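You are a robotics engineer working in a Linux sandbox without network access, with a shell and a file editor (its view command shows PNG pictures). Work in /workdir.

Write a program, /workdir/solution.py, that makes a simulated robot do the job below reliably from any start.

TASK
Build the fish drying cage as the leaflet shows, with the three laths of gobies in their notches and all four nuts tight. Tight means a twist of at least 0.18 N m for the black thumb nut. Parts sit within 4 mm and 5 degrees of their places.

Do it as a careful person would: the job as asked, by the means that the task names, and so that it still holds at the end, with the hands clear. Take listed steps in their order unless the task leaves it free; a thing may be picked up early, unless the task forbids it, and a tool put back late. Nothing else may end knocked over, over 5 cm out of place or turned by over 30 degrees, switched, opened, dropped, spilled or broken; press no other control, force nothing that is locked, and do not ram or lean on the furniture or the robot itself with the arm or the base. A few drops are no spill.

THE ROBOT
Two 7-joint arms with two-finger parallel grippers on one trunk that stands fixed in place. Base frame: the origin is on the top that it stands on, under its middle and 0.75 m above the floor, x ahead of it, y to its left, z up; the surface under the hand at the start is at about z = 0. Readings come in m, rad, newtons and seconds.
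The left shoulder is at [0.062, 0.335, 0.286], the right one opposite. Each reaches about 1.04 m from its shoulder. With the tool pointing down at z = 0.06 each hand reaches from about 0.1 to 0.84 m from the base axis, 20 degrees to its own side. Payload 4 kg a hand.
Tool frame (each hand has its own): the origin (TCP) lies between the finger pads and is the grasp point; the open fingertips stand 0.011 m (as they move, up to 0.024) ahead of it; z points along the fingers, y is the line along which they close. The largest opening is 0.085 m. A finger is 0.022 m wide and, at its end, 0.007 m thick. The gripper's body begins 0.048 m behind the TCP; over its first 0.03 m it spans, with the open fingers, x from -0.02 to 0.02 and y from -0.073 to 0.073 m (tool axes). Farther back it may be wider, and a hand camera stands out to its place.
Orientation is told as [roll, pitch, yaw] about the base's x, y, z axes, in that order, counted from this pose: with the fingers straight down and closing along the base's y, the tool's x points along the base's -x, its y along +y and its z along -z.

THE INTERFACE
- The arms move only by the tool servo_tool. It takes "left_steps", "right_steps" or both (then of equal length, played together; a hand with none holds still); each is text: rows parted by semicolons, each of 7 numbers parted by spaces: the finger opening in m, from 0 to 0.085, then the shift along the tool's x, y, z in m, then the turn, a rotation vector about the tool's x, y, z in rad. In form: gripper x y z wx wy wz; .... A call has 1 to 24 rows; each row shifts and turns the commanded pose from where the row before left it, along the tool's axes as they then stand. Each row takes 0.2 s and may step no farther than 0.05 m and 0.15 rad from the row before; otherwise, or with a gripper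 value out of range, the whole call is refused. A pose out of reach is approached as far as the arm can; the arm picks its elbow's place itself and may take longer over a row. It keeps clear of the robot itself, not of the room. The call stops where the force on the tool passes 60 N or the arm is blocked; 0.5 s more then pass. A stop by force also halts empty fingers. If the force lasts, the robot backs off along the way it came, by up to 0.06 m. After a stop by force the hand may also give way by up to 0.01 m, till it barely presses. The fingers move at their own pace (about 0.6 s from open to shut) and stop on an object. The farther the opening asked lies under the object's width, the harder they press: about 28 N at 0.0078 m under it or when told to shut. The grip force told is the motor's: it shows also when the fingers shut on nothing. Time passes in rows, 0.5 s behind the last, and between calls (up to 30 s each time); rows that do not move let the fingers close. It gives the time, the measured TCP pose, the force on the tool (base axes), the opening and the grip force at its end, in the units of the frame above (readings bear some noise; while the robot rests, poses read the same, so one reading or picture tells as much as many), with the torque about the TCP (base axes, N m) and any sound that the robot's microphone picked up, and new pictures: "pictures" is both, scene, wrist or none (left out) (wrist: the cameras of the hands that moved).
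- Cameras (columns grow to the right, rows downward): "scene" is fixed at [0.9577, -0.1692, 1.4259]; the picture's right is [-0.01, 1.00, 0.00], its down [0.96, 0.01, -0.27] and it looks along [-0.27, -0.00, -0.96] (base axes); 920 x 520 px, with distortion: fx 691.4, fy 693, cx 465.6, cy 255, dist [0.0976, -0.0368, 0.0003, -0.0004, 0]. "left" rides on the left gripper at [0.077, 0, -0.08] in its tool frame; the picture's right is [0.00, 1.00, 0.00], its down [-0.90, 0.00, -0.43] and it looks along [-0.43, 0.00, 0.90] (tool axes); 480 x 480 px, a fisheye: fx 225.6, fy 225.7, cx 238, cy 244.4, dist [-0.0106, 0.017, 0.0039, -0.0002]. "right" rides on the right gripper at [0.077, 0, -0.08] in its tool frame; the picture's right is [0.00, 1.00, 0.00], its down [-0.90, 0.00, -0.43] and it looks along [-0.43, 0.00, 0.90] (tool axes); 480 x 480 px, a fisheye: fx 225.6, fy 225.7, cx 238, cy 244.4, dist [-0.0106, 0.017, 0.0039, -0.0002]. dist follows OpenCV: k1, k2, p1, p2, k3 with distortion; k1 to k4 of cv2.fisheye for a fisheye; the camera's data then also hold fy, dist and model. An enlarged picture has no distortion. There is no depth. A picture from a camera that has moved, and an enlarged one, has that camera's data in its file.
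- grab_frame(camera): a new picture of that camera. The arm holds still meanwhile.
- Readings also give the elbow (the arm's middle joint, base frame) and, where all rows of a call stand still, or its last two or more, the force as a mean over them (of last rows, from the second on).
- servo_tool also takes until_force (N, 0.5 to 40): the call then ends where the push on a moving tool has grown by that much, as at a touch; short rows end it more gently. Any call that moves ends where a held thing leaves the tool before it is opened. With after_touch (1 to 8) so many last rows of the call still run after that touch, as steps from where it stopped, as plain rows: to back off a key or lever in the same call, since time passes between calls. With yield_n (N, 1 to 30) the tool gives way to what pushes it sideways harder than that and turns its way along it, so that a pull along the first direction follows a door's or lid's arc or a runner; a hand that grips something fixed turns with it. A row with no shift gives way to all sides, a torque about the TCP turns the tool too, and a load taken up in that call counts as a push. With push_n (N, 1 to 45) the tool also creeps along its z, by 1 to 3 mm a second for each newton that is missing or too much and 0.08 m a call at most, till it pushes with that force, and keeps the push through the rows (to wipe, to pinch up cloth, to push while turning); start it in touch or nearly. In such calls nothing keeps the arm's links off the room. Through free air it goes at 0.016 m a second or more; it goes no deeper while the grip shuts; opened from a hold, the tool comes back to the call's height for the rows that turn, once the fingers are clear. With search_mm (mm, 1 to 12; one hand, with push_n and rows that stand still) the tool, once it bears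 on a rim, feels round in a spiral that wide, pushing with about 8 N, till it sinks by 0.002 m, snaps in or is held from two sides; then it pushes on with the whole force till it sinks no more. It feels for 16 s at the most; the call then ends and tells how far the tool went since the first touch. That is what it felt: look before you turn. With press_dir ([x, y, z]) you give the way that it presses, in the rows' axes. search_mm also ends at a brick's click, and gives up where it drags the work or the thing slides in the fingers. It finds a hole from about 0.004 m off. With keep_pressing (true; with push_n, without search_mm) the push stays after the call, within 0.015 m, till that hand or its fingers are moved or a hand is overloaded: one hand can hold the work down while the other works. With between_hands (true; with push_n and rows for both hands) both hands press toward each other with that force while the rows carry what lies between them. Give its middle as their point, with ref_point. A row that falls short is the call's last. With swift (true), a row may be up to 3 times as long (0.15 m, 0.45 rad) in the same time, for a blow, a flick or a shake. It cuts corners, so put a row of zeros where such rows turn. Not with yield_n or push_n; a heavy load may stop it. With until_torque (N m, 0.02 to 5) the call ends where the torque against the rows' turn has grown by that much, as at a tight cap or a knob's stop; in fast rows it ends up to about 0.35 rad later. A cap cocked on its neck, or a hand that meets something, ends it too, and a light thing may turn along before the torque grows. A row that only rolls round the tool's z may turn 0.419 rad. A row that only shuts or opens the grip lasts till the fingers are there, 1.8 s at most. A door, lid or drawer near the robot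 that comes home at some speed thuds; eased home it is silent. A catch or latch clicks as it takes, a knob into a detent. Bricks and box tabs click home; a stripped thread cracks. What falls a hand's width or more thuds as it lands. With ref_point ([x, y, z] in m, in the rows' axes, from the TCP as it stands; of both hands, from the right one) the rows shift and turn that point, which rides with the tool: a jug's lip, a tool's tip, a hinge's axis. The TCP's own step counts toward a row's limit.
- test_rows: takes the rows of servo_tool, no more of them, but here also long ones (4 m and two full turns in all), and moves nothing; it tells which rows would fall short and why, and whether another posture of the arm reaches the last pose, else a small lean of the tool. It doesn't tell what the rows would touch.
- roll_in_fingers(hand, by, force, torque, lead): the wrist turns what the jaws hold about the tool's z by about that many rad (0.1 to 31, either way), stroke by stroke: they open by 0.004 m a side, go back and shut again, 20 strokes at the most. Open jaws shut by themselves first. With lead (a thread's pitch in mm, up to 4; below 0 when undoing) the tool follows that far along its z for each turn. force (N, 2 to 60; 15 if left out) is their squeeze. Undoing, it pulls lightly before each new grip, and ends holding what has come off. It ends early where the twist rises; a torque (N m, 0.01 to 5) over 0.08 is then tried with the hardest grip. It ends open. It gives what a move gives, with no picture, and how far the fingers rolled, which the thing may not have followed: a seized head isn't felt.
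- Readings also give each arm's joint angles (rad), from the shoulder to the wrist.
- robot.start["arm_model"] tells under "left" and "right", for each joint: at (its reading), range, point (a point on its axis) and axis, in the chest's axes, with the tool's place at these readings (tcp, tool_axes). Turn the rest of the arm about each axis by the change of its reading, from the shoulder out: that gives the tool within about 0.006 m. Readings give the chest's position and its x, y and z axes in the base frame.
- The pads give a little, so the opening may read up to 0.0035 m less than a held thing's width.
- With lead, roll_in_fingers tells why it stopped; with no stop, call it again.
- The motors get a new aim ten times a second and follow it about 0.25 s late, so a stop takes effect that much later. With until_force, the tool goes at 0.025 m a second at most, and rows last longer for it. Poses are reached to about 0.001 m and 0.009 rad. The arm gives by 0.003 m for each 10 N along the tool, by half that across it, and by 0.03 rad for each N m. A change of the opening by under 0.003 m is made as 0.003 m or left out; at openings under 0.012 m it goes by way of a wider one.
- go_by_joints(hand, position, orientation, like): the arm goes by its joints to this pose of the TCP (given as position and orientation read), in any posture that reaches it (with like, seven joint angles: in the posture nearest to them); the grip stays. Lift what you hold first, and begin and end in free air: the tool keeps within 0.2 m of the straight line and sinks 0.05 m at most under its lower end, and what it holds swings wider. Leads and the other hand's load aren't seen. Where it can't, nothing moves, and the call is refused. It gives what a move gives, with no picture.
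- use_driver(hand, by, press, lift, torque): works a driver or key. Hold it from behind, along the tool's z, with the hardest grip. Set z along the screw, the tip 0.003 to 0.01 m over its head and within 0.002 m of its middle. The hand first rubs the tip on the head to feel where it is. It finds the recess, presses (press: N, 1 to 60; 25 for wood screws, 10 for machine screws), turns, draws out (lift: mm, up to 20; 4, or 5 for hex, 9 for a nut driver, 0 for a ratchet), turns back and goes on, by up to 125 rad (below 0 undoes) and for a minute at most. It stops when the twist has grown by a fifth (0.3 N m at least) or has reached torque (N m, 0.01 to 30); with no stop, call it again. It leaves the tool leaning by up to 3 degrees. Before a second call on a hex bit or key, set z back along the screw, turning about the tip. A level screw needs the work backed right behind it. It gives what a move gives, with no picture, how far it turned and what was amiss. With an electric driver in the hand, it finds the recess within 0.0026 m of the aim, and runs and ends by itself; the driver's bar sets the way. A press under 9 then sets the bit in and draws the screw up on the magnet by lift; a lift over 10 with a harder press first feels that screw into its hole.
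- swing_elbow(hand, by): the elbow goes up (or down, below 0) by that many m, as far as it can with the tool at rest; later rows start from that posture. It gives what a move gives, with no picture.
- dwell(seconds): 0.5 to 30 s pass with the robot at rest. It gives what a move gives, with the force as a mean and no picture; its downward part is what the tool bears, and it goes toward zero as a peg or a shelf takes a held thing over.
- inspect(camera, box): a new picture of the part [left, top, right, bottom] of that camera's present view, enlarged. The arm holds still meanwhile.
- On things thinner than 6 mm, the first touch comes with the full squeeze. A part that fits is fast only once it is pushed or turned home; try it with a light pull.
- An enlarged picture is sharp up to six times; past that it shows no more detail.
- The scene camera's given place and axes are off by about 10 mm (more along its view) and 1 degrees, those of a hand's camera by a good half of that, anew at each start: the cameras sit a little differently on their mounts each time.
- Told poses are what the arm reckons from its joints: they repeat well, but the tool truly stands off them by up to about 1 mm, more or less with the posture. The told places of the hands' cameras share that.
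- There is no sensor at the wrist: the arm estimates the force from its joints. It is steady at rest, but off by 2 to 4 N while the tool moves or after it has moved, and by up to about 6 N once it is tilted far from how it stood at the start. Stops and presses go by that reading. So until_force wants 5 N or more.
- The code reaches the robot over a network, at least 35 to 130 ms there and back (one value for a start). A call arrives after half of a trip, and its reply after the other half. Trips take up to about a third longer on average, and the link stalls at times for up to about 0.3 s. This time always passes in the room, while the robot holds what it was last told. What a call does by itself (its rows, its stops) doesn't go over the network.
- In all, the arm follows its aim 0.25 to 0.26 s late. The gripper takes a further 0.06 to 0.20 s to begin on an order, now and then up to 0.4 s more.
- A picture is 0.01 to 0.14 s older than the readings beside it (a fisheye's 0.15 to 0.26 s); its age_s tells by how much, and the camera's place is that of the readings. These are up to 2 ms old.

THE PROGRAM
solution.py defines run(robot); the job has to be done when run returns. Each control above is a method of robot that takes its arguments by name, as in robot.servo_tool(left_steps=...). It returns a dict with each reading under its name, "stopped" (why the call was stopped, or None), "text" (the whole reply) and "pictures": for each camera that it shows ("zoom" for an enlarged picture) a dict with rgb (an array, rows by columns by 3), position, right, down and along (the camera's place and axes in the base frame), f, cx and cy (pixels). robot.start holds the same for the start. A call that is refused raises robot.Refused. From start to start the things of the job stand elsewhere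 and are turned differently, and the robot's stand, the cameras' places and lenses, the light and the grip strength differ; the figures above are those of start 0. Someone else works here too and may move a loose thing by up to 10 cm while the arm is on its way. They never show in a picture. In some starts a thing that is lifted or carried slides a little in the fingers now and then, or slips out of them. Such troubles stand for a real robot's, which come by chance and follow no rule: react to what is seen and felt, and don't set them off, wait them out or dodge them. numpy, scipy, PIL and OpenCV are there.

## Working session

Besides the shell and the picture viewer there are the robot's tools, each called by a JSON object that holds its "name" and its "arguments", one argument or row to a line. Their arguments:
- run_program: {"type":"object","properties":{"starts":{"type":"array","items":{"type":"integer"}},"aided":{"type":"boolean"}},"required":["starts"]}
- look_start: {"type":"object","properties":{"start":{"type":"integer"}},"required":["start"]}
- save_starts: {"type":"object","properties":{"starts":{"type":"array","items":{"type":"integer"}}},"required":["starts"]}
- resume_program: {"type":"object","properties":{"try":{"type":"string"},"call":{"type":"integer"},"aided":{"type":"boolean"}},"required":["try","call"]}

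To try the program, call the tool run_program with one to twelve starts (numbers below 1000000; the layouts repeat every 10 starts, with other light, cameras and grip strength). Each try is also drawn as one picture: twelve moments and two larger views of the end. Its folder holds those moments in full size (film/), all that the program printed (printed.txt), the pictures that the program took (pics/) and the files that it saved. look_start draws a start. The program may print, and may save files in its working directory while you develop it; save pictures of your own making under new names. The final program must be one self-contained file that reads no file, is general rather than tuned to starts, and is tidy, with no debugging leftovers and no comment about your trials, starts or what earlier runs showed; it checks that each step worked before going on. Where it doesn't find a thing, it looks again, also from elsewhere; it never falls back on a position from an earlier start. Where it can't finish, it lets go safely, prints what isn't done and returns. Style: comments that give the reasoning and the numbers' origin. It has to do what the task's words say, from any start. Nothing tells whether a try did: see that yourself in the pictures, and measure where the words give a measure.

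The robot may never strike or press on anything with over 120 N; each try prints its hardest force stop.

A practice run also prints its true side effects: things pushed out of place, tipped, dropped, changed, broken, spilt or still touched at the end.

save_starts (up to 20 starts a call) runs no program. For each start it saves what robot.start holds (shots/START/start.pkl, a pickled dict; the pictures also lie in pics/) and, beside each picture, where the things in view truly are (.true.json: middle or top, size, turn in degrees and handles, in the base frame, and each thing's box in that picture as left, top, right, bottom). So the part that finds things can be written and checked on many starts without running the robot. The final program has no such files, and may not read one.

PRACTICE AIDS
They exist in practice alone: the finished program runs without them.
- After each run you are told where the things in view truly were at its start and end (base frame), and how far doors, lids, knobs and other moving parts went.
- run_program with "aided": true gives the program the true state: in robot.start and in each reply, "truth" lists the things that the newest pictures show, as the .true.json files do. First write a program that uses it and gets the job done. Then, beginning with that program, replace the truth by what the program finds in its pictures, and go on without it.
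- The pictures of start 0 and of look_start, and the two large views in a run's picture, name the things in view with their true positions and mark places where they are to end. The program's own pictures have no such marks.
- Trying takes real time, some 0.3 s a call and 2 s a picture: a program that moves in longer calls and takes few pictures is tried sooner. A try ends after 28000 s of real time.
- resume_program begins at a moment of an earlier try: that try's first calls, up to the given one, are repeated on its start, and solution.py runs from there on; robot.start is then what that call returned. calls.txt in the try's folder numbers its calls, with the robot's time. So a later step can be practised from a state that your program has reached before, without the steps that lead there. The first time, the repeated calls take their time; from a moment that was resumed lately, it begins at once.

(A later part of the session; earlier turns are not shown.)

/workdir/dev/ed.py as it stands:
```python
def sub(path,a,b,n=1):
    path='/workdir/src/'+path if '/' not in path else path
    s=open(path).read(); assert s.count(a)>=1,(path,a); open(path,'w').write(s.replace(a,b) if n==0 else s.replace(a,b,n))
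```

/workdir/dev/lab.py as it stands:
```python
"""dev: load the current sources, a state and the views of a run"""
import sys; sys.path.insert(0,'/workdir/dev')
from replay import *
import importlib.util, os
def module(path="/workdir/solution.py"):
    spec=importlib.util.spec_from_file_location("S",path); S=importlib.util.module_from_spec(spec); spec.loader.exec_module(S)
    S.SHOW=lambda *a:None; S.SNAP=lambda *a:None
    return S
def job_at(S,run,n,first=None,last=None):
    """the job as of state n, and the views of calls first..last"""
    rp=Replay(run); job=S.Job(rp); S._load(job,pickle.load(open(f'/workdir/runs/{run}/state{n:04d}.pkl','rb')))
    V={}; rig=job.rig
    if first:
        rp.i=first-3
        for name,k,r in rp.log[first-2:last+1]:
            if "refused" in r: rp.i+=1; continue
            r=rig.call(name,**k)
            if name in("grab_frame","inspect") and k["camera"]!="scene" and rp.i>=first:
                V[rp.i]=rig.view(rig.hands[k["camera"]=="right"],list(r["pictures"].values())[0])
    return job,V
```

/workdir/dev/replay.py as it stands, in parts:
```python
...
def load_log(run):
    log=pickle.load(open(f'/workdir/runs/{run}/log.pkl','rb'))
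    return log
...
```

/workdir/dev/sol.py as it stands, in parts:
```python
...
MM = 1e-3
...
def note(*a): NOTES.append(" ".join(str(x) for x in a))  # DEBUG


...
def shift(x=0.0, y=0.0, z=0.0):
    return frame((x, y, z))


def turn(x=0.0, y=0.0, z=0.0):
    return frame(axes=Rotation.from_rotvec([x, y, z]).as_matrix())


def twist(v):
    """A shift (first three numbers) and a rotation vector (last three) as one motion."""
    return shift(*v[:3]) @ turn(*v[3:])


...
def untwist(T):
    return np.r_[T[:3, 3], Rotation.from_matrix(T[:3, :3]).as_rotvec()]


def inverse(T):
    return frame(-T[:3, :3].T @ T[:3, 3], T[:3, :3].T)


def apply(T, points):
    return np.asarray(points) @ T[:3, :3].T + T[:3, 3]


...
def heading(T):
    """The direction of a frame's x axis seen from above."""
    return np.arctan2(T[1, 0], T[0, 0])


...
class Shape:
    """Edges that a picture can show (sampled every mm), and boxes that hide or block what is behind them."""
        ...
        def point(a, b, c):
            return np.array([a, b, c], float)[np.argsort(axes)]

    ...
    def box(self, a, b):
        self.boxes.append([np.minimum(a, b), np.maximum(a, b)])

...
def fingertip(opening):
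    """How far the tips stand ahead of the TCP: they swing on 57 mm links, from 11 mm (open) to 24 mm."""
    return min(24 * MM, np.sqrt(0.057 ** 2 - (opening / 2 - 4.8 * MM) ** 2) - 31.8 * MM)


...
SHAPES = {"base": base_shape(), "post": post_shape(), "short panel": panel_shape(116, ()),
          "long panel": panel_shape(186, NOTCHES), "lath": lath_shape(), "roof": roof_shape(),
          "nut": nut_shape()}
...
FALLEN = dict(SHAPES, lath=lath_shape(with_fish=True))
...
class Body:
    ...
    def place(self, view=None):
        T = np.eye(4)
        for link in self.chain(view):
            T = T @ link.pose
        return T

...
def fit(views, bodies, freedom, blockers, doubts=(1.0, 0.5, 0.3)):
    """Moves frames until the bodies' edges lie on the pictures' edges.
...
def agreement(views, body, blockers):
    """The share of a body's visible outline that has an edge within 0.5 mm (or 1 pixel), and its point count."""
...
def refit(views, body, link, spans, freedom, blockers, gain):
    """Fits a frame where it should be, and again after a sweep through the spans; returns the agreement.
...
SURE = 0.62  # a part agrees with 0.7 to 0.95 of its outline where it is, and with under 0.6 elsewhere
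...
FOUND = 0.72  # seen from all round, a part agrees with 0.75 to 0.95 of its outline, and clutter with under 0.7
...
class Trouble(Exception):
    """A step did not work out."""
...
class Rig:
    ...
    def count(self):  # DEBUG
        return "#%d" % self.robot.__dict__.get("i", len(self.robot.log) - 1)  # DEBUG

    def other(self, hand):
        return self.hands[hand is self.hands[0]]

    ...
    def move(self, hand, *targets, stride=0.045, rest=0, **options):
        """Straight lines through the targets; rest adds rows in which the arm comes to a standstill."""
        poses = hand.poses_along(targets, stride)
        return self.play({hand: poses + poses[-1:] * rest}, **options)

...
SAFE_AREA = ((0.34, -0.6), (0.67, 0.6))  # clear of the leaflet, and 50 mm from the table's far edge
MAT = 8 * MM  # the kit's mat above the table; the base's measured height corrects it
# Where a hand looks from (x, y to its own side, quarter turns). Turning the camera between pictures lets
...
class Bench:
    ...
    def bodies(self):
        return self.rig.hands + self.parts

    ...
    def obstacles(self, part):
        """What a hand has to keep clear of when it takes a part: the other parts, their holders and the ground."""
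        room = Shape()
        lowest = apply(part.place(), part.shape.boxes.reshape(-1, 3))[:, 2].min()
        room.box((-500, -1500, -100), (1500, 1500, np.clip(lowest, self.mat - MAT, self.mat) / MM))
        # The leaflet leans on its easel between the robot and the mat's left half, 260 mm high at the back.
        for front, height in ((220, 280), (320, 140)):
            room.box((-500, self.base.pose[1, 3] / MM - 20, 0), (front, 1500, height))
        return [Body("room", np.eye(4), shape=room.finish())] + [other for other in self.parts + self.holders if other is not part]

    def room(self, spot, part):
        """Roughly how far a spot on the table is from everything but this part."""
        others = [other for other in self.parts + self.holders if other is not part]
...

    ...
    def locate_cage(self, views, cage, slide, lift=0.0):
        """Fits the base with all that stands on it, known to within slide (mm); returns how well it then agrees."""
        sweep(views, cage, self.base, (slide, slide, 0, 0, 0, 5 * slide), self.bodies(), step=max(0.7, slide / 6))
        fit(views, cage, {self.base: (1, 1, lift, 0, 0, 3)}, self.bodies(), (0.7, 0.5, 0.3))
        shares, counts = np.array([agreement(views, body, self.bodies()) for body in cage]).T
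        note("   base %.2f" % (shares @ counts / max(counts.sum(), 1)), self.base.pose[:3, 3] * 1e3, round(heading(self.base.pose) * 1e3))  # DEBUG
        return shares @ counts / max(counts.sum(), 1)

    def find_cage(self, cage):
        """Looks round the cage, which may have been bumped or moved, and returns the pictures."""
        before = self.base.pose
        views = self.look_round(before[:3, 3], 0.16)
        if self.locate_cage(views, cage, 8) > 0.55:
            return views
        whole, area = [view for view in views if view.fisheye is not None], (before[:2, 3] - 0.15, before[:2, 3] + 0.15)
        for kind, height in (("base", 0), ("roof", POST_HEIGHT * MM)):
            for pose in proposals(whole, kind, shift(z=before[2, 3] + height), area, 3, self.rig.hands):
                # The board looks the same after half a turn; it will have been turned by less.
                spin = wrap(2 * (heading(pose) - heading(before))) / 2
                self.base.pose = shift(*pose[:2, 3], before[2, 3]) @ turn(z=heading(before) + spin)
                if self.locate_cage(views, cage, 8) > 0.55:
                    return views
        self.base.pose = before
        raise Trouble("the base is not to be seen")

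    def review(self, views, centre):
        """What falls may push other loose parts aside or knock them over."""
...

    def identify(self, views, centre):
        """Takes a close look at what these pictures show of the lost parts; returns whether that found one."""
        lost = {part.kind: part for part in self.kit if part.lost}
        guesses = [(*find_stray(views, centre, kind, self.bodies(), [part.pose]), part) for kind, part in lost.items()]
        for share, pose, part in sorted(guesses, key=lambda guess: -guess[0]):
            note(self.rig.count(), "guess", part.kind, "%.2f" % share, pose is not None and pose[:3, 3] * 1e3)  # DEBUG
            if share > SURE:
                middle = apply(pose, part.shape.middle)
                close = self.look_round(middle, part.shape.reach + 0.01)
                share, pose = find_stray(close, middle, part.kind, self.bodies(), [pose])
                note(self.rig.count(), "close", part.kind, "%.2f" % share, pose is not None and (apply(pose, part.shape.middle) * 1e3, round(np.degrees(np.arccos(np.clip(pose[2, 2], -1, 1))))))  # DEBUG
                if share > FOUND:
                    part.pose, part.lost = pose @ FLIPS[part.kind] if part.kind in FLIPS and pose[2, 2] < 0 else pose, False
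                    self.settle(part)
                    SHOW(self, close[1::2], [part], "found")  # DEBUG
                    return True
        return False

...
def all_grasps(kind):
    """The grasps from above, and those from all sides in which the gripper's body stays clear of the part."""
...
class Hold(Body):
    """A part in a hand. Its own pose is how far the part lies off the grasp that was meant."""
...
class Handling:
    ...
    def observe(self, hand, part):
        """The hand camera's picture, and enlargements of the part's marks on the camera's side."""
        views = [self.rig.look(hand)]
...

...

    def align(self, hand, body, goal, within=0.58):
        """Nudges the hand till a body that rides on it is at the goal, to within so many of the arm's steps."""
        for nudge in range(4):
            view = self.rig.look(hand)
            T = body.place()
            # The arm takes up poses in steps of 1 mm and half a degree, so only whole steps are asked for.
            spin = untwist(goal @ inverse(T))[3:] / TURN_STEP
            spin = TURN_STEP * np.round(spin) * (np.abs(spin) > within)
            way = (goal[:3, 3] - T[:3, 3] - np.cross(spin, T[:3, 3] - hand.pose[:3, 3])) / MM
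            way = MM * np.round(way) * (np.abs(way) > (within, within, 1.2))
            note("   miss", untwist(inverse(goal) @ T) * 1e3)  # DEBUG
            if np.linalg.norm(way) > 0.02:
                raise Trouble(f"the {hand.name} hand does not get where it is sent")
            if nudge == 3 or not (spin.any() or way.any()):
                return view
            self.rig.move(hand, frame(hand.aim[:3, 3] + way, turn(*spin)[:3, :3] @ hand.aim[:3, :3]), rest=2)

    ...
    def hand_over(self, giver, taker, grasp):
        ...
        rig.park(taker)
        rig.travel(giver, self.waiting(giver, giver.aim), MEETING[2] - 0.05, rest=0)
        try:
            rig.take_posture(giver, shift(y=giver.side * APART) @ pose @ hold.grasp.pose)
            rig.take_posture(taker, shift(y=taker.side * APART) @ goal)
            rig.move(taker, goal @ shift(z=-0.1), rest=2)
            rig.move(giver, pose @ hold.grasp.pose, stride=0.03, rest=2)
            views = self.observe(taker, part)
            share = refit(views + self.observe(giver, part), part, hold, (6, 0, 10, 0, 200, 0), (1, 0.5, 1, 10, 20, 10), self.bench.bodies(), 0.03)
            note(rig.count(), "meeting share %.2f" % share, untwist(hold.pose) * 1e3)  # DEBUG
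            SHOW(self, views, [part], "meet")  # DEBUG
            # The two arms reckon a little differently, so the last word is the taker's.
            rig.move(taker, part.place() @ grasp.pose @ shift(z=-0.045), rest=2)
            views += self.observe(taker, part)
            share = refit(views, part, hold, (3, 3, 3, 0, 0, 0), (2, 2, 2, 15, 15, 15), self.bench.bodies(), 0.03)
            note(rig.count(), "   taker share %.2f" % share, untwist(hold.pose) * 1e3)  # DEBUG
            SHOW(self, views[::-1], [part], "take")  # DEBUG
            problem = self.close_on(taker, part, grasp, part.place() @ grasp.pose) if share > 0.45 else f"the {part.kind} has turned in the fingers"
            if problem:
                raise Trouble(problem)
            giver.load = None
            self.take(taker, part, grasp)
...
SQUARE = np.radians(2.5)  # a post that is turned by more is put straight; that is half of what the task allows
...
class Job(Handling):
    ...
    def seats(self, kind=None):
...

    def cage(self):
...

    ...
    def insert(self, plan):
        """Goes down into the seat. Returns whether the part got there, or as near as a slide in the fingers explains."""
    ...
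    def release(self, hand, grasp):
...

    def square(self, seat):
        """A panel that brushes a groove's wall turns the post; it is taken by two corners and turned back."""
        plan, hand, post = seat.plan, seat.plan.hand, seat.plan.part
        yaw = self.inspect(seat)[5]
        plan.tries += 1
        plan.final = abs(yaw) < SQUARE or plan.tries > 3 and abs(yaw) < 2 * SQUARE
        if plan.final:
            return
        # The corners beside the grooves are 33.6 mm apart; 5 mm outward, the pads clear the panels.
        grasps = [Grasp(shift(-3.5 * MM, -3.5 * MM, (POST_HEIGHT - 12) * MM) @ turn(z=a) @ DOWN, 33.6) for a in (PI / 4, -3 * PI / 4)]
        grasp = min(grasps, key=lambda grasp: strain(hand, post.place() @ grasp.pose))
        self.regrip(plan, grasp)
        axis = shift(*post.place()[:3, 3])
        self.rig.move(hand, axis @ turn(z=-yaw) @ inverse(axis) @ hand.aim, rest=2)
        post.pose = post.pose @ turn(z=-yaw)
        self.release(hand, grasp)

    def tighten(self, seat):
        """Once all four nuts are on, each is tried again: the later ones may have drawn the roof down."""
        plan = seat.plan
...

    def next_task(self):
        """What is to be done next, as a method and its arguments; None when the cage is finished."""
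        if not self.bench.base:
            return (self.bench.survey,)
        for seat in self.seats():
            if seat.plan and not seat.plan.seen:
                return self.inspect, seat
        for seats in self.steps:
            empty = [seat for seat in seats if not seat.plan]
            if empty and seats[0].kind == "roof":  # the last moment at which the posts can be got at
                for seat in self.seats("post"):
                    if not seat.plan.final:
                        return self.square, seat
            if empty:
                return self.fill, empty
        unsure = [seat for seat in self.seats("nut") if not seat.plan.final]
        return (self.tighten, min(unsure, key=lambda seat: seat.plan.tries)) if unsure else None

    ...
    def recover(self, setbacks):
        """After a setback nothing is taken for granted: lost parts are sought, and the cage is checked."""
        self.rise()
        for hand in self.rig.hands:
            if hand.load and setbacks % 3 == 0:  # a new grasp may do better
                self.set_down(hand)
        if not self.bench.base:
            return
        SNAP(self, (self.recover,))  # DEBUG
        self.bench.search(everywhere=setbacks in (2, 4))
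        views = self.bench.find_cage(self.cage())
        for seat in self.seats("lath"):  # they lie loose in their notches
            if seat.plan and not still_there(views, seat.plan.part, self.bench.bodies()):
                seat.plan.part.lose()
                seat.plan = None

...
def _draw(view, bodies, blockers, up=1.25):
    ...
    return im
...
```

```bash
cd /workdir && grep -n -E "== state|meeting|taker|SETBACK|plan|pick|held share|close|DROP" runs/023_start102/notes.txt | sed -n 60,140p | cut -c1-260
```

```text
295:== state 574 t 780.8 fill
296:plan [('left', array([-16.2,  18.5, -19.3,  85.5, -85.5,  57.1]), 12.0), ('right', array([-79. ,   0. ,   0.5,  69.3,  69.3,  69.3]), 15.0), ('left', array([   0.,   -0.,    9., -180.,    0.,    0.]), 8.0)]
297:#583 pick lath left share 0.90 moved [-0.9  2.  -0.5  2.1 -0.5  4. ] [654.1 164.8  21.3]
299:SETBACK #586 the fingers met something on the way to the lath
300:== state 588 t 807.1 recover
308:#619 close lath 0.82 (array([622.7, 194.5,  15. ]), 84)
310:== state 635 t 899.9 fill
311:plan [('left', array([ 16.2, -18.5, -19.3, -85.5,  85.5,  57.1]), 12.0), ('right', array([-73.,   0.,   1.,   0.,  90.,   0.]), 8.0), ('left', array([ -0.,   0.,   9.,   0., 180.,   0.]), 8.0)]
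312:#641 pick lath left share 0.84 moved [-0.5 -0.5  0.1 -2.2  0.5  1.4] [655.5 164.7  19.9]
314:SETBACK #644 the fingers met something on the way to the lath
315:== state 646 t 922.5 recover
323:#678 close lath 0.83 (array([622.8, 194.7,  15. ]), 85)
325:== state 694 t 1019.8 fill
326:plan [('left', array([ 16.2, -18.5, -19.3, -85.5, -85.5, -57.1]), 12.0), ('right', array([ -62. ,   17. ,    0.5,   -0. ,  127.3, -127.3]), 15.0), ('left', array([ -0.,   0.,   9.,   0., 180.,   0.]), 8.0)]
327:#703 pick lath left share 0.91 moved [ 0.6 -2.1 -0.5 -3.7 -1.5  1.4] [653.8 164.   21.2]
334:#715    held share 0.94 [0.1 0.  0.2 0.  5.6 0. ] -> [  0.7   0.5   0.1   3.3   5.7 -14.4]
336:#726 meeting share 0.43 [ -1.1   0.2  -6.8 -10.7 115.7 -16.9]
338:#729    taker share 0.52 [  2.   -1.3  -3.9 -22.8  86.5 -35.2]
342:SETBACK #741 the fingers did not close on the lath
343:== state 743 t 1097.2 recover
345:== state 759 t 1118.4 fill
346:plan [('left', array([ 16.2, -18.5, -19.3, -85.5, -85.5, -57.1]), 12.0), ('right', array([ -62. ,   17. ,    0.5,   -0. ,  127.3, -127.3]), 15.0), ('left', array([ -0.,   0.,   9.,   0., 180.,   0.]), 8.0)]
348:#771 meeting share 0.38 [  2.7  -2.3  -2.  -33.8  91.5 -45.8]
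350:#774    taker share 0.59 [  2.3  -2.1  -1.8 -31.8 102.3 -52.4]
354:SETBACK #786 the fingers did not close on the lath
355:== state 788 t 1178.9 recover
357:== state 804 t 1200.3 fill
358:plan [('left', array([ 16.2, -18.5, -19.3, -85.5, -85.5, -57.1]), 12.0), ('right', array([ -62. ,   17. ,    0.5,   -0. ,  127.3, -127.3]), 15.0), ('left', array([ -0.,   0.,   9.,   0., 180.,   0.]), 8.0)]
360:#816 meeting share 0.44 [ -2.1  -1.6   1.1  -9.8 264.8 -49.9]
362:#819    taker share 0.59 [ -2.3  -0.2   0.5  22.8 283.4 -57.4]
367:#826    held share 0.70 [-0.4  0.   0.1  0.   2.2  0. ] -> [ 1.6  0.7  0.1 -1.1  2.1  0.6]
369:#842 meeting share 0.71 [ -5.9   0.6   7.9   7.2 154.2  -6.1]
371:#845    taker share 0.98 [ -5.8  -1.9   6.7  10.1 228.8  -3.8]
376:#852    held share 0.94 [-0.1  0.  -0.1  0.  -1.2  0. ] -> [-0.1  0.2 -0.1  0.  -1.1 -0.8]
387:== state 873 t 1309.8 inspect
391:SETBACK #880 the lath does not sit
392:== state 882 t 1318.1 recover
394:== state 898 t 1339.0 fill
395:plan 
396:#905 pick lath left share 0.95 moved [-0.3  0.  -0.   2.2  2.5  1. ] [472.1  80.5 154.9]
401:#912    held share 1.00 [ 0.6  0.   1.   0.  -5.4  0. ] -> [ 0.2 -0.1  1.   0.1 -5.4  0.8]
413:== state 929 t 1381.6 inspect
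417:SETBACK #936 the lath does not sit
418:== state 938 t 1390.0 recover
423:SETBACK #954 the base is not to be seen
424:== state 956 t 1429.0 recover
429:SETBACK #972 the base is not to be seen
430:== state 974 t 1472.7 recover
435:SETBACK #990 the base is not to be seen
436:== state 992 t 1518.4 recover
441:SETBACK #1008 the base is not to be seen
442:== state 1010 t 1566.1 recover
447:SETBACK #1026 the base is not to be seen
448:== state 1028 t 1609.2 recover
454:SETBACK #1046 the base is not to be seen
455:== state 1046 t 1634.5 
```

```bash
cd /workdir && cat src/*.py dev/hook.py > dev/sol.py && sed -n 765,776p runs/023_start102/calls.txt | cut -c1-150; cat > dev/t23.py <<'EOF'
from lab import *
S=module("/workdir/dev/sol.py"); np.set_printoptions(precision=1,suppress=True,linewidth=200)
run='023_start102'
for f,l,l2 in ((722,726,729),(767,771,774),(812,816,819)):
  for fallen in (0,1):
    job,V=job_at(S,run,694,f,l2); b=job.bench; rig=job.rig
    part=[p for p in b.kit if p.kind=='lath' and p.strayed and p not in job.cage()][0]
    G=S.twist(np.array([16.2,-18.5,-19.3,-85.5,-85.5,-57.1])/(1e3,1e3,1e3,57.3,57.3,57.3))
    g=min(S.all_grasps('lath'),key=lambda g:np.abs(g.pose-G).sum())
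    h=rig.hands[0]; hold=h.load=S.Hold(h,part,g); hold.pose=S.twist(np.array([0.7,0.5,0.1,3.3,5.7,-14.4])*1e-3)
    if fallen: part.shape=S.FALLEN['lath']
    v1=[v for i,v in V.items() if i<=l]; v2=[v for i,v in V.items() if v.camera.parent is rig.hands[1]]
    s=S.refit(v1,part,hold,(6,0,10,0,200,0),(1,0.5,1,10,20,10),b.bodies(),0.03); print(f,fallen,len(v1),'%.2f'%s,S.untwist(hold.pose)*1e3,end=' | ')
    if f==722: cv2.imwrite('/tmp/m%d.jpg'%fallen,np.hstack([S._draw(v,[part],b.bodies()) for v in v1[:4]])[...,::-1])
    s=S.refit(v2,part,hold,(3,3,3,0,0,0),(2,2,2,15,15,15),b.bodies(),0.03); print('%.2f'%s,S.untwist(hold.pose)*1e3)
    T=[r for _,_,r in load_log(run)[:l2+1] if r.get('truth')][-1]['truth']
    if fallen: print('   est middle',S.apply(part.place(),part.shape.middle)*1e3,[(np.array(x['centre'])*1e3,x.get('yaw'),x.get('tilt')) for x in T if 'lath' in x['name'] and x['centre'][2]>0.3])
EOF
cd dev && python3 t23.py
```

```text
765 1151.8 s servo_tool
766 1151.9 s grab_frame
767 1151.9 s inspect
768 1152.0 s grab_frame
769 1152.1 s inspect
770 1152.1 s inspect
771 1153.9 s servo_tool
772 1153.9 s grab_frame
773 1154.0 s inspect
774 1155.0 s servo_tool
775 1157.5 s servo_tool
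776 1157.5 s grab_frame
722 0 5 0.43 [ -1.2   0.2  -6.6  -9.8 120.7 -16.6] | 0.53 [  2.   -1.4  -3.7 -23.7  91.5 -34.6]
722 1 5 0.38 [ -1.1  -0.1  -6.3 -13.7 143.8 -19.5] | 0.44 [  0.3  -1.8  -3.5 -19.8 134.  -20.8]
   est middle [478.2  -7.  419.8] [(array([476., -21., 426.]), 84.0, 48)]
767 0 5 0.43 [  2.5   0.    1.1   3.4 151.5  -9.7] | 0.52 [  3.5  -0.4   1.3  -1.2 133.9 -18.6]
767 1 5 0.35 [  1.7   0.1  -0.9   3.5 -20.1 -19.2] | 0.47 [  4.8   0.   -3.   17.2 -18.  -32.8]
   est middle [476.6  -4.8 420.1] [(array([477., -20., 426.]), 85.0, 48)]
812 0 5 0.34 [  5.8  -0.2  -9.9   9.5 202.2  -3. ] | 0.50 [  7.   -3.  -12.8 -13.7 183.5   3.8]
812 1 5 0.36 [   3.2   -0.8   -7.8  -14.7 -131.7  -17.3] | 0.50 [ -2.2  -0.2  -8.4  10.7 -96.  -12.1]
   est middle [477.2   3.8 412.6] [(array([477., -19., 426.]), 90.0, 50)]
```

View /tmp/m1.jpg

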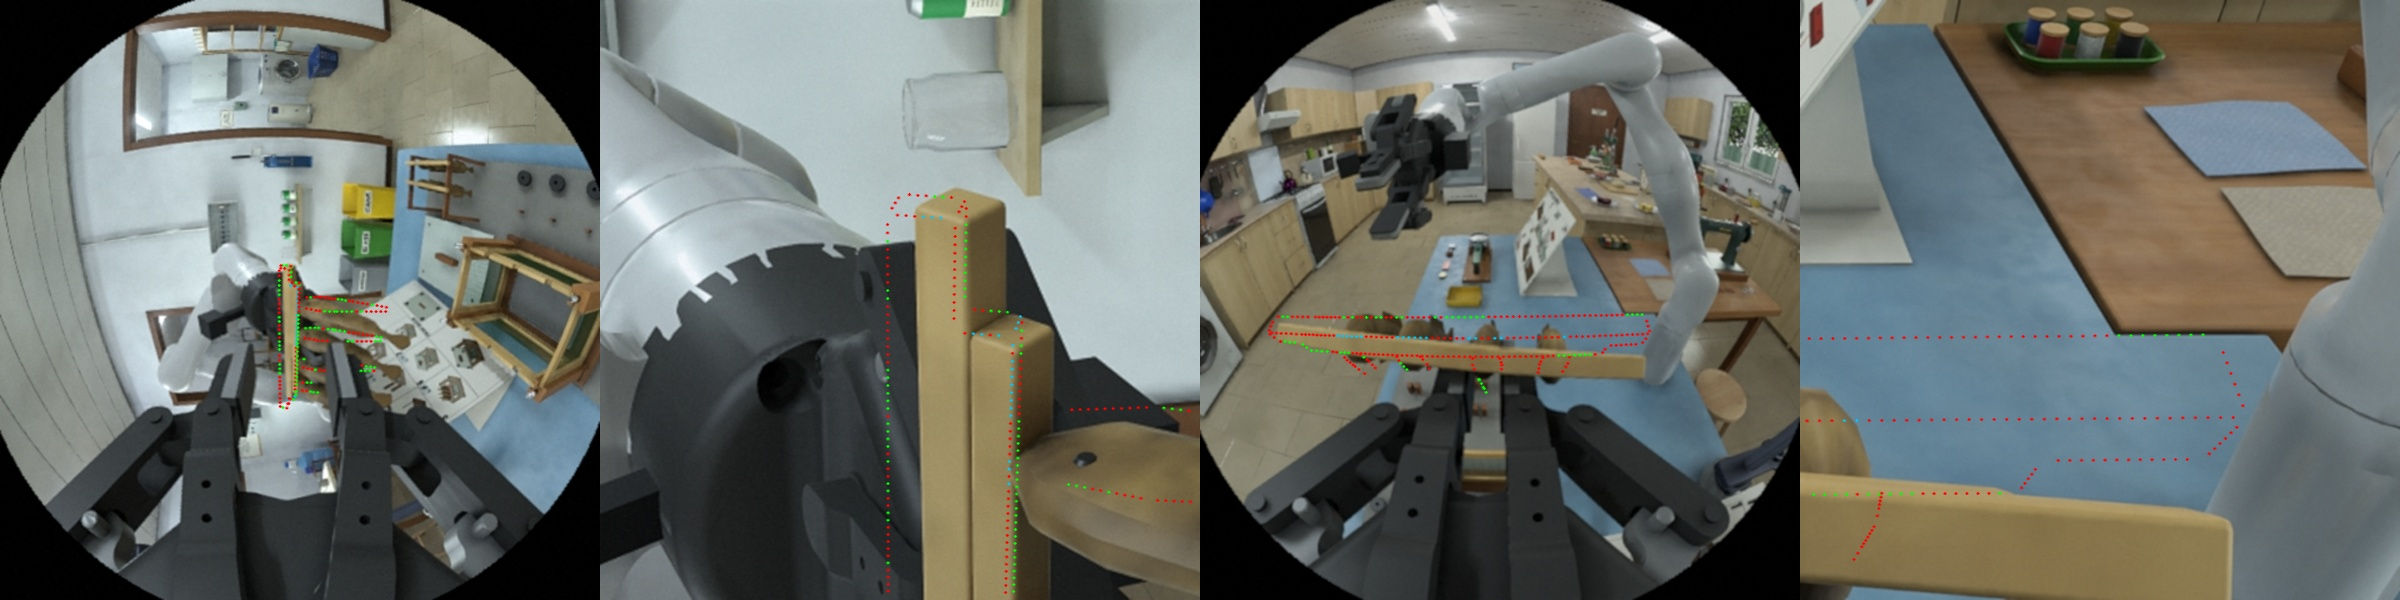

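```bash
cd /workdir && cat > dev/t23.py <<'EOF'
from lab import *
import time
S=module("/workdir/dev/sol.py"); np.set_printoptions(precision=1,suppress=True,linewidth=200)
run='023_start102'
for f,l,l2 in ((722,726,729),(767,771,774),(812,816,819)):
  for fallen in (0,1):
    job,V=job_at(S,run,694,f,l2); b=job.bench; rig=job.rig
    part=[p for p in b.kit if p.kind=='lath' and p.strayed and p not in job.cage()][0]
    G=S.twist(np.array([16.2,-18.5,-19.3,-85.5,-85.5,-57.1])/(1e3,1e3,1e3,57.3,57.3,57.3))
    g=min(S.all_grasps('lath'),key=lambda g:np.abs(g.pose-G).sum())
    h=rig.hands[0]; hold=h.load=S.Hold(h,part,g); hold.pose=S.twist(np.array([0.7,0.5,0.1,3.3,5.7,-14.4])*1e-3)
    if fallen: part.shape=S.FALLEN['lath']
    v1=[v for i,v in V.items() if i<=l]; v2=[v for i,v in V.items() if v.camera.parent is rig.hands[1]]
    t=time.time(); print(f,fallen,end=' ')
    for spans in ((6,0,10,0,200,0),(0,4,0,200,0,200),(0,0,0,150,250,150))*2:
        s=S.refit(v1,part,hold,spans,(3,2,3,30,30,30),b.bodies(),0.03); print('%.2f'%s,end=' ')
        if s>0.75: break
    print(S.untwist(hold.pose)*1e3,'%.0fs'%(time.time()-t),end=' | ')
    if f==812: cv2.imwrite('/tmp/m%d.jpg'%fallen,np.hstack([S._draw(v,[part],b.bodies()) for v in v1[:4]])[...,::-1])
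    s=S.refit(v2,part,hold,(3,3,3,0,0,0),(2,2,2,15,15,15),b.bodies(),0.03); print('%.2f'%s,S.untwist(hold.pose)*1e3)
    T=[r for _,_,r in load_log(run)[:l2+1] if r.get('truth')][-1]['truth']
    print('   est middle',S.apply(part.place(),S.SHAPES['lath'].middle)*1e3,[(np.array(x['centre'])*1e3,x.get('yaw'),x.get('tilt')) for x in T if 'lath' in x['name'] and x['centre'][2]>0.3])
EOF
cd dev && python3 t23.py
```

```text
722 0 0.44 0.45 0.45 0.46 0.45 0.46 [  0.1  -0.6  -9.4 -39.1  97.9 -32.7] 3s | 0.51 [  1.2  -2.9  -6.6 -62.3  78.4 -23.2]
   est middle [478.   -3.6 419.7] [(array([476., -21., 426.]), 84.0, 48)]
722 1 0.38 0.40 0.41 0.40 0.40 0.40 [ -0.2  -1.2  -8.1 -41.5 158.3 -32.8] 3s | 0.45 [  0.2  -3.9  -3.9 -57.  157.3 -14.4]
   est middle [479.3  -7.5 420.4] [(array([476., -21., 426.]), 84.0, 48)]
767 0 0.40 0.40 0.42 0.49 0.49 0.48 [ -1.7  -4.   12.7  57.6 277.3   8.6] 2s | 0.65 [ -2.   -3.7  11.9  51.1 302.2   8.2]
   est middle [482.  -23.3 419.4] [(array([477., -20., 426.]), 85.0, 48)]
767 1 0.37 0.38 0.43 0.43 0.42 0.43 [  0.8   0.5 -10.3 -91.3 247.4 -84.7] 4s | 0.49 [ -0.3   0.6 -11.  -91.3 238.1 -76.7]
   est middle [472.4  -2.2 422.4] [(array([477., -20., 426.]), 85.0, 48)]
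812 0 0.32 0.37 0.38 0.39 0.37 0.40 [  5.6  -0.2  -6.6   5.5  66.1 -97.7] 3s | 0.56 [  1.    0.5  -6.3  12.6  87.  -86.8]
   est middle [475.4  -2.5 418.5] [(array([477., -19., 426.]), 90.0, 50)]
812 1 0.36 0.38 0.38 0.38 0.38 0.38 [   4.3   -1.5   -9.5  -42.1 -111.4  -33.6] 4s | 0.43 [  4.6  -2.8  -7.8 -46.3 -92.  -33.3]
   est middle [477.9   1.1 418.7] [(array([477., -19., 426.]), 90.0, 50)]
```

```bash
cd /workdir && cat > dev/t23.py <<'EOF'
from lab import *
import time
S=module("/workdir/dev/sol.py"); np.set_printoptions(precision=1,suppress=True,linewidth=200)
run='023_start102'
for f,l,l2 in ((722,726,729),(767,771,774),(812,816,819)):
  for fallen in (1,):
    job,V=job_at(S,run,694,f,l2); b=job.bench; rig=job.rig
    part=[p for p in b.kit if p.kind=='lath' and p.strayed and p not in job.cage()][0]
    G=S.twist(np.array([16.2,-18.5,-19.3,-85.5,-85.5,-57.1])/(1e3,1e3,1e3,57.3,57.3,57.3))
    g=min(S.all_grasps('lath'),key=lambda g:np.abs(g.pose-G).sum())
    h=rig.hands[0]; hold=h.load=S.Hold(h,part,g); first=S.twist(np.array([0.7,0.5,0.1,3.3,5.7,-14.4])*1e-3)
    if fallen: part.shape=S.FALLEN['lath']
    v1=[v for i,v in V.items() if i<=l]; v2=[v for i,v in V.items() if v.camera.parent is rig.hands[1]]
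    R=[]
    for pv in np.arange(-0.9,0.91,0.3):
      hold.pose=first@S.shift(z=0.02)@S.turn(y=pv)@S.shift(z=-0.02)
      t=time.time(); print(f,'%.1f'%pv,end=' ')
      for spans in ((6,0,10,0,200,0),(0,4,0,200,0,200),(0,0,0,150,250,150))*2:
        s=S.refit(v1,part,hold,spans,(3,2,3,30,30,30),b.bodies(),0.03); print('%.2f'%s,end=' ')
        if s>0.75: break
      print(S.untwist(hold.pose)*1e3,S.apply(part.place(),S.SHAPES['lath'].middle)*1e3); R.append((s,hold.pose))
    hold.pose=max(R,key=lambda r:r[0])[1]
    cv2.imwrite('/tmp/m%d.jpg'%f,np.hstack([S._draw(v,[part],b.bodies()) for v in v1[:4]])[...,::-1])
    T=[r for _,_,r in load_log(run)[:l2+1] if r.get('truth')][-1]['truth']
    print('   est middle',S.apply(part.place(),S.SHAPES['lath'].middle)*1e3,np.degrees(np.arccos(part.place()[2,2])),[(np.array(x['centre'])*1e3,x.get('yaw'),x.get('tilt')) for x in T if 'lath' in x['name'] and x['centre'][2]>0.3])
EOF
cd dev && python3 t23.py
```

```text
722 -0.9 0.26 0.30 0.30 0.31 0.30 0.29 [  13.3   -0.8    8.5  -29.7 -823.6    2.6] [477.6   4.1 416.9]
722 -0.6 0.33 0.35 0.34 0.34 0.34 0.34 [   3.4    0.3    7.8   -6.3 -520.3  -16.5] [476.4  -2.2 408.7]
722 -0.3 0.33 0.33 0.32 0.33 0.33 0.33 [   7.4   -0.7   -2.   -35.9 -290.8  -27.4] [476.5  -0.3 417.3]
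722 -0.0 0.38 0.40 0.41 0.40 0.40 0.40 [ -0.2  -1.2  -8.1 -41.5 158.3 -32.8] [476.8  -3.1 420.6]
722 0.3 0.44 0.52 0.61 0.63 0.64 0.63 [ -9.2   2.6  -1.7  -6.3 591.8  -5.3] [474.4 -12.  423.5]
722 0.6 0.54 0.57 0.73 0.73 0.73 0.73 [ -7.5  -1.5   5.3 -89.5 657.8  12.6] [476.2 -20.5 426.3]
722 0.9 0.31 0.30 0.51 0.58 0.50 0.52 [-12.9   2.5   9.4 -89.7 596.9  20.2] [472.2 -23.3 418.3]
   est middle [476.2 -20.5 426.3] 48.78108763880698 [(array([476., -21., 426.]), 84.0, 48)]
767 -0.9 0.30 0.31 0.30 0.34 0.35 0.36 [  16.9    1.7    2.8   61.  -733.1  -22.8] [475.6   7.5 422. ]
767 -0.6 0.28 0.32 0.32 0.33 0.33 0.32 [  14.6   -2.9   -0.5 -155.4 -650.6  128.9] [479.3   4.5 421. ]
767 -0.3 0.31 0.34 0.37 0.38 0.38 0.38 [   6.7    2.2    1.3  144.3 -366.    -1.5] [477.7   1.4 416. ]
767 -0.0 0.37 0.38 0.43 0.43 0.42 0.43 [  0.8   0.5 -10.3 -91.3 247.4 -84.7] [472.4  -3.3 423.5]
767 0.3 0.50 0.68 0.67 0.67 0.67 0.67 [ -8.5   2.5  -1.4  27.2 583.8  14.2] [475.2 -11.8 424. ]
767 0.6 0.49 0.59 0.58 0.58 0.57 0.58 [ -9.9   0.8   4.3  45.8 671.3  55.9] [477.6 -17.  424.9]
767 0.9 0.39 0.39 0.63 0.64 0.64 0.64 [-13.4  -0.1  15.4 -11.4 689.3  89. ] [476.9 -28.1 420.4]
   est middle [475.2 -11.8 424. ] 44.743597292735814 [(array([477., -20., 426.]), 85.0, 48)]
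812 -0.9 0.27 0.32 0.32 0.34 0.33 0.33 [  16.1   -1.     7.6   60.6 -957.8  134.7] [482.1   8.7 422.3]
812 -0.6 0.33 0.32 0.32 0.32 0.32 0.32 [   4.4   -0.3    6.8   -9.1 -583.8   -8.3] [476.8   0.7 409.1]
812 -0.3 0.35 0.37 0.38 0.38 0.38 0.38 [   4.2   -1.5   -9.4  -41.3 -110.5  -33.1] [476.7   3.2 418.3]
812 -0.0 0.36 0.38 0.38 0.38 0.38 0.38 [   4.3   -1.5   -9.5  -42.1 -111.4  -33.6] [476.7   3.3 418.4]
812 0.3 0.65 0.65 0.65 0.65 0.65 0.65 [ -9.7  -0.   -2.8   6.2 412.2   1.9] [477.1  -8.9 417.5]
812 0.6 0.77 [ -7.9   0.2   4.4  12.6 658.4   4.7] [477.1 -17.8 425.4]
812 0.9 0.51 0.52 0.51 0.51 0.61 0.60 [-11.6   0.2  10.4   8.2 672.9  -0.5] [476.9 -23.  421. ]
   est middle [477.1 -17.8 425.4] 49.0083149301272 [(array([477., -19., 426.]), 90.0, 50)]
```

```bash
cd /workdir && cat > /tmp/ed1.py <<'EOF'
import sys; sys.path.insert(0,'/workdir/dev')
from ed import sub
sub('60_bench.py','''        fit(views, cage, {self.base: (1, 1, lift, 0, 0, 3)}, self.bodies(), (0.7, 0.5, 0.3))
        shares, counts = np.array([agreement(views, body, self.bodies()) for body in cage]).T
        note("   base %.2f" % (shares @ counts / max(counts.sum(), 1)), self.base.pose[:3, 3] * 1e3, round(heading(self.base.pose) * 1e3))  # DEBUG
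        return shares @ counts / max(counts.sum(), 1)
''','''        fit(views, cage, {self.base: (1, 1, lift, 0, 0, 3)}, self.bodies(), (0.7, 0.5, 0.3))
        return self.cage_agreement(views, cage)

    def cage_agreement(self, views, cage):
        shares, counts = np.array([agreement(views, body, self.bodies()) for body in cage]).T
        note("   base %.2f" % (shares @ counts / max(counts.sum(), 1)), self.base.pose[:3, 3] * 1e3, round(heading(self.base.pose) * 1e3))  # DEBUG
        return shares @ counts / max(counts.sum(), 1)

    def refit_cage(self, views, cage):
        """A knock may also turn the posts, and shift all else within its play. Returns whether the cage is there."""
        before = [part.pose for part in cage]
        self.locate_cage(views, cage, 8)
        for post in cage:
            if post.kind == "post":
                refit(views, post, post, (0, 0, 0, 0, 0, 200), (0.5, 0.5, 0, 2, 2, 50), self.bodies(), 0.02)
        play = {"base": (1, 1, 0, 0, 0, 3), "post": (0.5, 0.5, 0, 2, 2, 30), "nut": (1, 1, 0, 0, 0, 0)}
        fit(views, cage, {part: play.get(part.kind, (1, 1, 0, 5, 2, 8)) for part in cage}, self.bodies(), (1.0, 0.7, 0.5, 0.3))
        if self.cage_agreement(views, cage) > 0.55:
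            return True
        for part, pose in zip(cage, before):
            part.pose = pose
        return False
''')
sub('60_bench.py','''        if self.locate_cage(views, cage, 8) > 0.55:
            return views
        whole''','''        if self.refit_cage(views, cage):
            return views
        whole''')
sub('60_bench.py','''                if self.locate_cage(views, cage, 8) > 0.55:
                    return views''','''                if self.refit_cage(views, cage):
                    return views''')
sub('60_bench.py','''        room = Shape()
        lowest = apply(part.place(), part.shape.boxes.reshape(-1, 3))[:, 2].min()
        room.box((-500, -1500, -100), (1500, 1500, np.clip(lowest, self.mat - MAT, self.mat) / MM))
        # The leaflet leans on its easel between the robot and the mat's left half, 260 mm high at the back.
        for front, height in ((220, 280), (320, 140)):
            room.box((-500, self.base.pose[1, 3] / MM - 20, 0), (front, 1500, height))
''','''        room = Shape()
        lowest = apply(part.place(), part.shape.boxes.reshape(-1, 3))[:, 2].min()
        room.box((-500, -1500, -100), (1500, 1500, np.clip(lowest, self.mat - MAT, self.mat) / MM))
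        for front, height in EASEL:
            room.box((-500, self.base.pose[1, 3] / MM - 20, 0), (front, 1500, height))
''')
sub('60_bench.py','''MAT = 8 * MM ''','''# The leaflet leans on its easel between the robot and the mat's left half: how far ahead it reaches how high (mm).
EASEL = (220, 280), (320, 140)
MAT = 8 * MM ''')
sub('60_bench.py','''    def identify(self, views, centre):''','''    def ours(self, point):
        """What lies far from the kit is someone else's, and what shows on the leaflet is a picture."""
        aside = point[1] - self.base.pose[1, 3]
        return abs(aside) < 0.62 and not (aside > 0 and point[0] < EASEL[1][0] * MM - 0.03)

    def identify(self, views, centre):''')
sub('60_bench.py','''            if share > SURE:
                middle''','''            if share > SURE and self.ours(pose[:3, 3]):
                middle''')
sub('75_hands.py','''    def align(self, hand''','''    def measure_swing(self, hold, views):
        """A part that is pinched at a small or rounded spot can swing far about it; so the fit starts from several angles."""
        first, spot, results = hold.pose, shift(z=fingertip(hold.grasp.width) - 4 * MM), []
        for angle in (0, 0.3, -0.3, 0.6, -0.6):
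            hold.pose = first @ spot @ turn(y=angle) @ inverse(spot)
            for spans in ((6, 0, 10, 0, 200, 0), (0, 0, 0, 150, 250, 150)):
                share = refit(views, hold.part, hold, spans, (1, 0.5, 1, 10, 20, 10), self.bench.bodies(), 0.03)
            results.append((share - 0.1 * abs(angle), hold.pose))
            if share > FOUND:
                break
        note(self.rig.count(), "meeting shares", [round(r[0], 2) for r in results])  # DEBUG
        hold.pose = max(results, key=lambda result: result[0])[1]

    def align(self, hand''')
sub('75_hands.py','''            share = refit(views + self.observe(giver, part), part, hold, (6, 0, 10, 0, 200, 0), (1, 0.5, 1, 10, 20, 10), self.bench.bodies(), 0.03)
            note(rig.count(), "meeting share %.2f" % share, untwist(hold.pose) * 1e3)  # DEBUG
''','''            self.measure_swing(hold, views + self.observe(giver, part))
            note(rig.count(), "   hold", untwist(hold.pose) * 1e3)  # DEBUG
''')
sub('75_hands.py','''            rig.move(taker, part.place() @ grasp.pose @ shift(z=-0.045), rest=2)
''','''            if rig.move(taker, part.place() @ grasp.pose @ shift(z=-0.045), stride=0.005, rest=2, until_force=12):
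                raise Trouble("the hands are in each other's way")
''')
sub('80_job.py','''        post.pose = post.pose @ turn(z=-yaw)
        self.release(hand, grasp)
''','''        post.pose = post.pose @ turn(z=-yaw)
        self.release(hand, grasp)
        if abs(yaw) > 2 * SQUARE:  # the panels have moved with the grooves
            self.bench.find_cage(self.cage())
''')
sub('80_job.py','''        for seats in self.steps:
            empty = [seat for seat in seats if not seat.plan]
            if empty and seats[0].kind == "roof":  # the last moment at which the posts can be got at
                for seat in self.seats("post"):
                    if not seat.plan.final:
                        return self.square, seat
            if empty:
                return self.fill, empty
''','''        for seats in self.steps:
            empty = [seat for seat in seats if not seat.plan]
            if empty:
                askew = self.askew(all_of_them=seats[0].kind == "roof")
                return (self.square, askew[0]) if askew else (self.fill, empty)
''')
sub('80_job.py','''    def next_task(self):''','''    def askew(self, all_of_them):
        """The posts to be checked and squared now: those seen turned far, and before the roof shuts them in, all."""
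        if self.seats("roof")[0].plan or any(hand.load for hand in self.rig.hands):
            return []
        return [seat for seat in self.seats("post") if seat.plan and not seat.plan.final
                and (all_of_them or abs(heading(inverse(seat.nominal) @ seat.plan.part.pose)) > 2 * SQUARE)]

    def next_task(self):''')
sub('80_job.py','''        views = self.bench.find_cage(self.cage())
        for seat in self.seats("lath"):''','''        views = self.bench.find_cage(self.cage())
        for seat in self.seats("post"):
            if seat.plan and abs(heading(inverse(seat.nominal) @ seat.plan.part.pose)) > SQUARE:
                seat.plan.final = False
        for seat in self.seats("lath"):''')
EOF
python3 /tmp/ed1.py && cat src/*.py dev/hook.py > dev/sol.py && grep -n "def square" -A24 src/80_job.py
```

```text
233:    def square(self, seat):
234-        """A panel that brushes a groove's wall turns the post; it is taken by two corners and turned back."""
235-        plan, hand, post = seat.plan, seat.plan.hand, seat.plan.part
236-        yaw = self.inspect(seat)[5]
237-        plan.tries += 1
238-        plan.final = abs(yaw) < SQUARE or plan.tries > 3 and abs(yaw) < 2 * SQUARE
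239-        if plan.final:
240-            return
241-        # The corners beside the grooves are 33.6 mm apart; 5 mm outward, the pads clear the panels.
242-        grasps = [Grasp(shift(-3.5 * MM, -3.5 * MM, (POST_HEIGHT - 12) * MM) @ turn(z=a) @ DOWN, 33.6) for a in (PI / 4, -3 * PI / 4)]
243-        grasp = min(grasps, key=lambda grasp: strain(hand, post.place() @ grasp.pose))
244-        self.regrip(plan, grasp)
245-        axis = shift(*post.place()[:3, 3])
246-        self.rig.move(hand, axis @ turn(z=-yaw) @ inverse(axis) @ hand.aim, rest=2)
247-        post.pose = post.pose @ turn(z=-yaw)
248-        self.release(hand, grasp)
249-        if abs(yaw) > 2 * SQUARE:  # the panels have moved with the grooves
250-            self.bench.find_cage(self.cage())
251-
252-    def tighten(self, seat):
253-        """Once all four nuts are on, each is tried again: the later ones may have drawn the roof down."""
254-        plan = seat.plan
255-        plan.tries += 1
256-        self.rig.park(self.rig.other(plan.hand))
257-        self.regrip(plan, plan.grasp)
```

```bash
cd /workdir && cat > /tmp/ed2.py <<'EOF'
import sys; sys.path.insert(0,'/workdir/dev')
from ed import sub
sub('80_job.py','''        plan.final = abs(yaw) < SQUARE or plan.tries > 3 and abs(yaw) < 2 * SQUARE
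        if plan.final:
            return
''','''        if abs(yaw) < SQUARE or plan.tries > 3 and abs(yaw) < 2 * SQUARE:
            plan.final = all(other.plan for other in self.seats("lath"))  # till then it may be turned again
            return
''')
sub('80_job.py','''        if self.seats("roof")[0].plan or any(hand.load for hand in self.rig.hands):
            return []
''','''        covered = any(part.kind == "roof" and part.place()[2, 3] > 0.1 for part in self.bench.kit)
        if covered or any(hand.load for hand in self.rig.hands):
            return []
''')
EOF
python3 /tmp/ed2.py && cat src/*.py dev/hook.py > dev/sol.py && cd dev && cat t19.py && timeout 550 python3 t19.py 020_start31 020_start40 2>&1 | tail -40
```

```text
# do the nominal plans survive the deeper grips?
from lab import *
import re
S=module("/workdir/dev/sol.py"); np.set_printoptions(precision=0,suppress=True,linewidth=200)
for run in sys.argv[1:]:
    out=[]
    for l in open(f'/workdir/runs/{run}/notes.txt'):
        m=re.match(r'== state (\d+) .* fill',l)
        if not m: continue
        job,_=job_at(S,run,int(m.group(1))); seats=job.next_task()[1]
        if not isinstance(seats,list) or seats[0].kind in('post','nut','roof'): continue
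        legs,plan=job.planner.choose([p for p in job.bench.of_kind(seats[0].kind) if p not in job.cage()],seats)
        out.append(f"{seats[0].kind[:2]}:{plan and plan.hand.name[0]}{len(legs)} {plan and round(np.degrees(np.arccos(-plan.grasp.pose[2,2])))}")
    print(run,out)
020_start31 ['sh:r1 0', 'sh:r1 0', 'lo:r1 0', 'lo:r1 0', 'la:l1 0', 'la:l1 0', 'la:l1 0']
020_start40 ['sh:r1 0', 'sh:r1 0', 'lo:r1 0', 'lo:r1 0', 'la:l1 0', 'la:r1 11', 'la:l1 11', 'la:r1 0']
```

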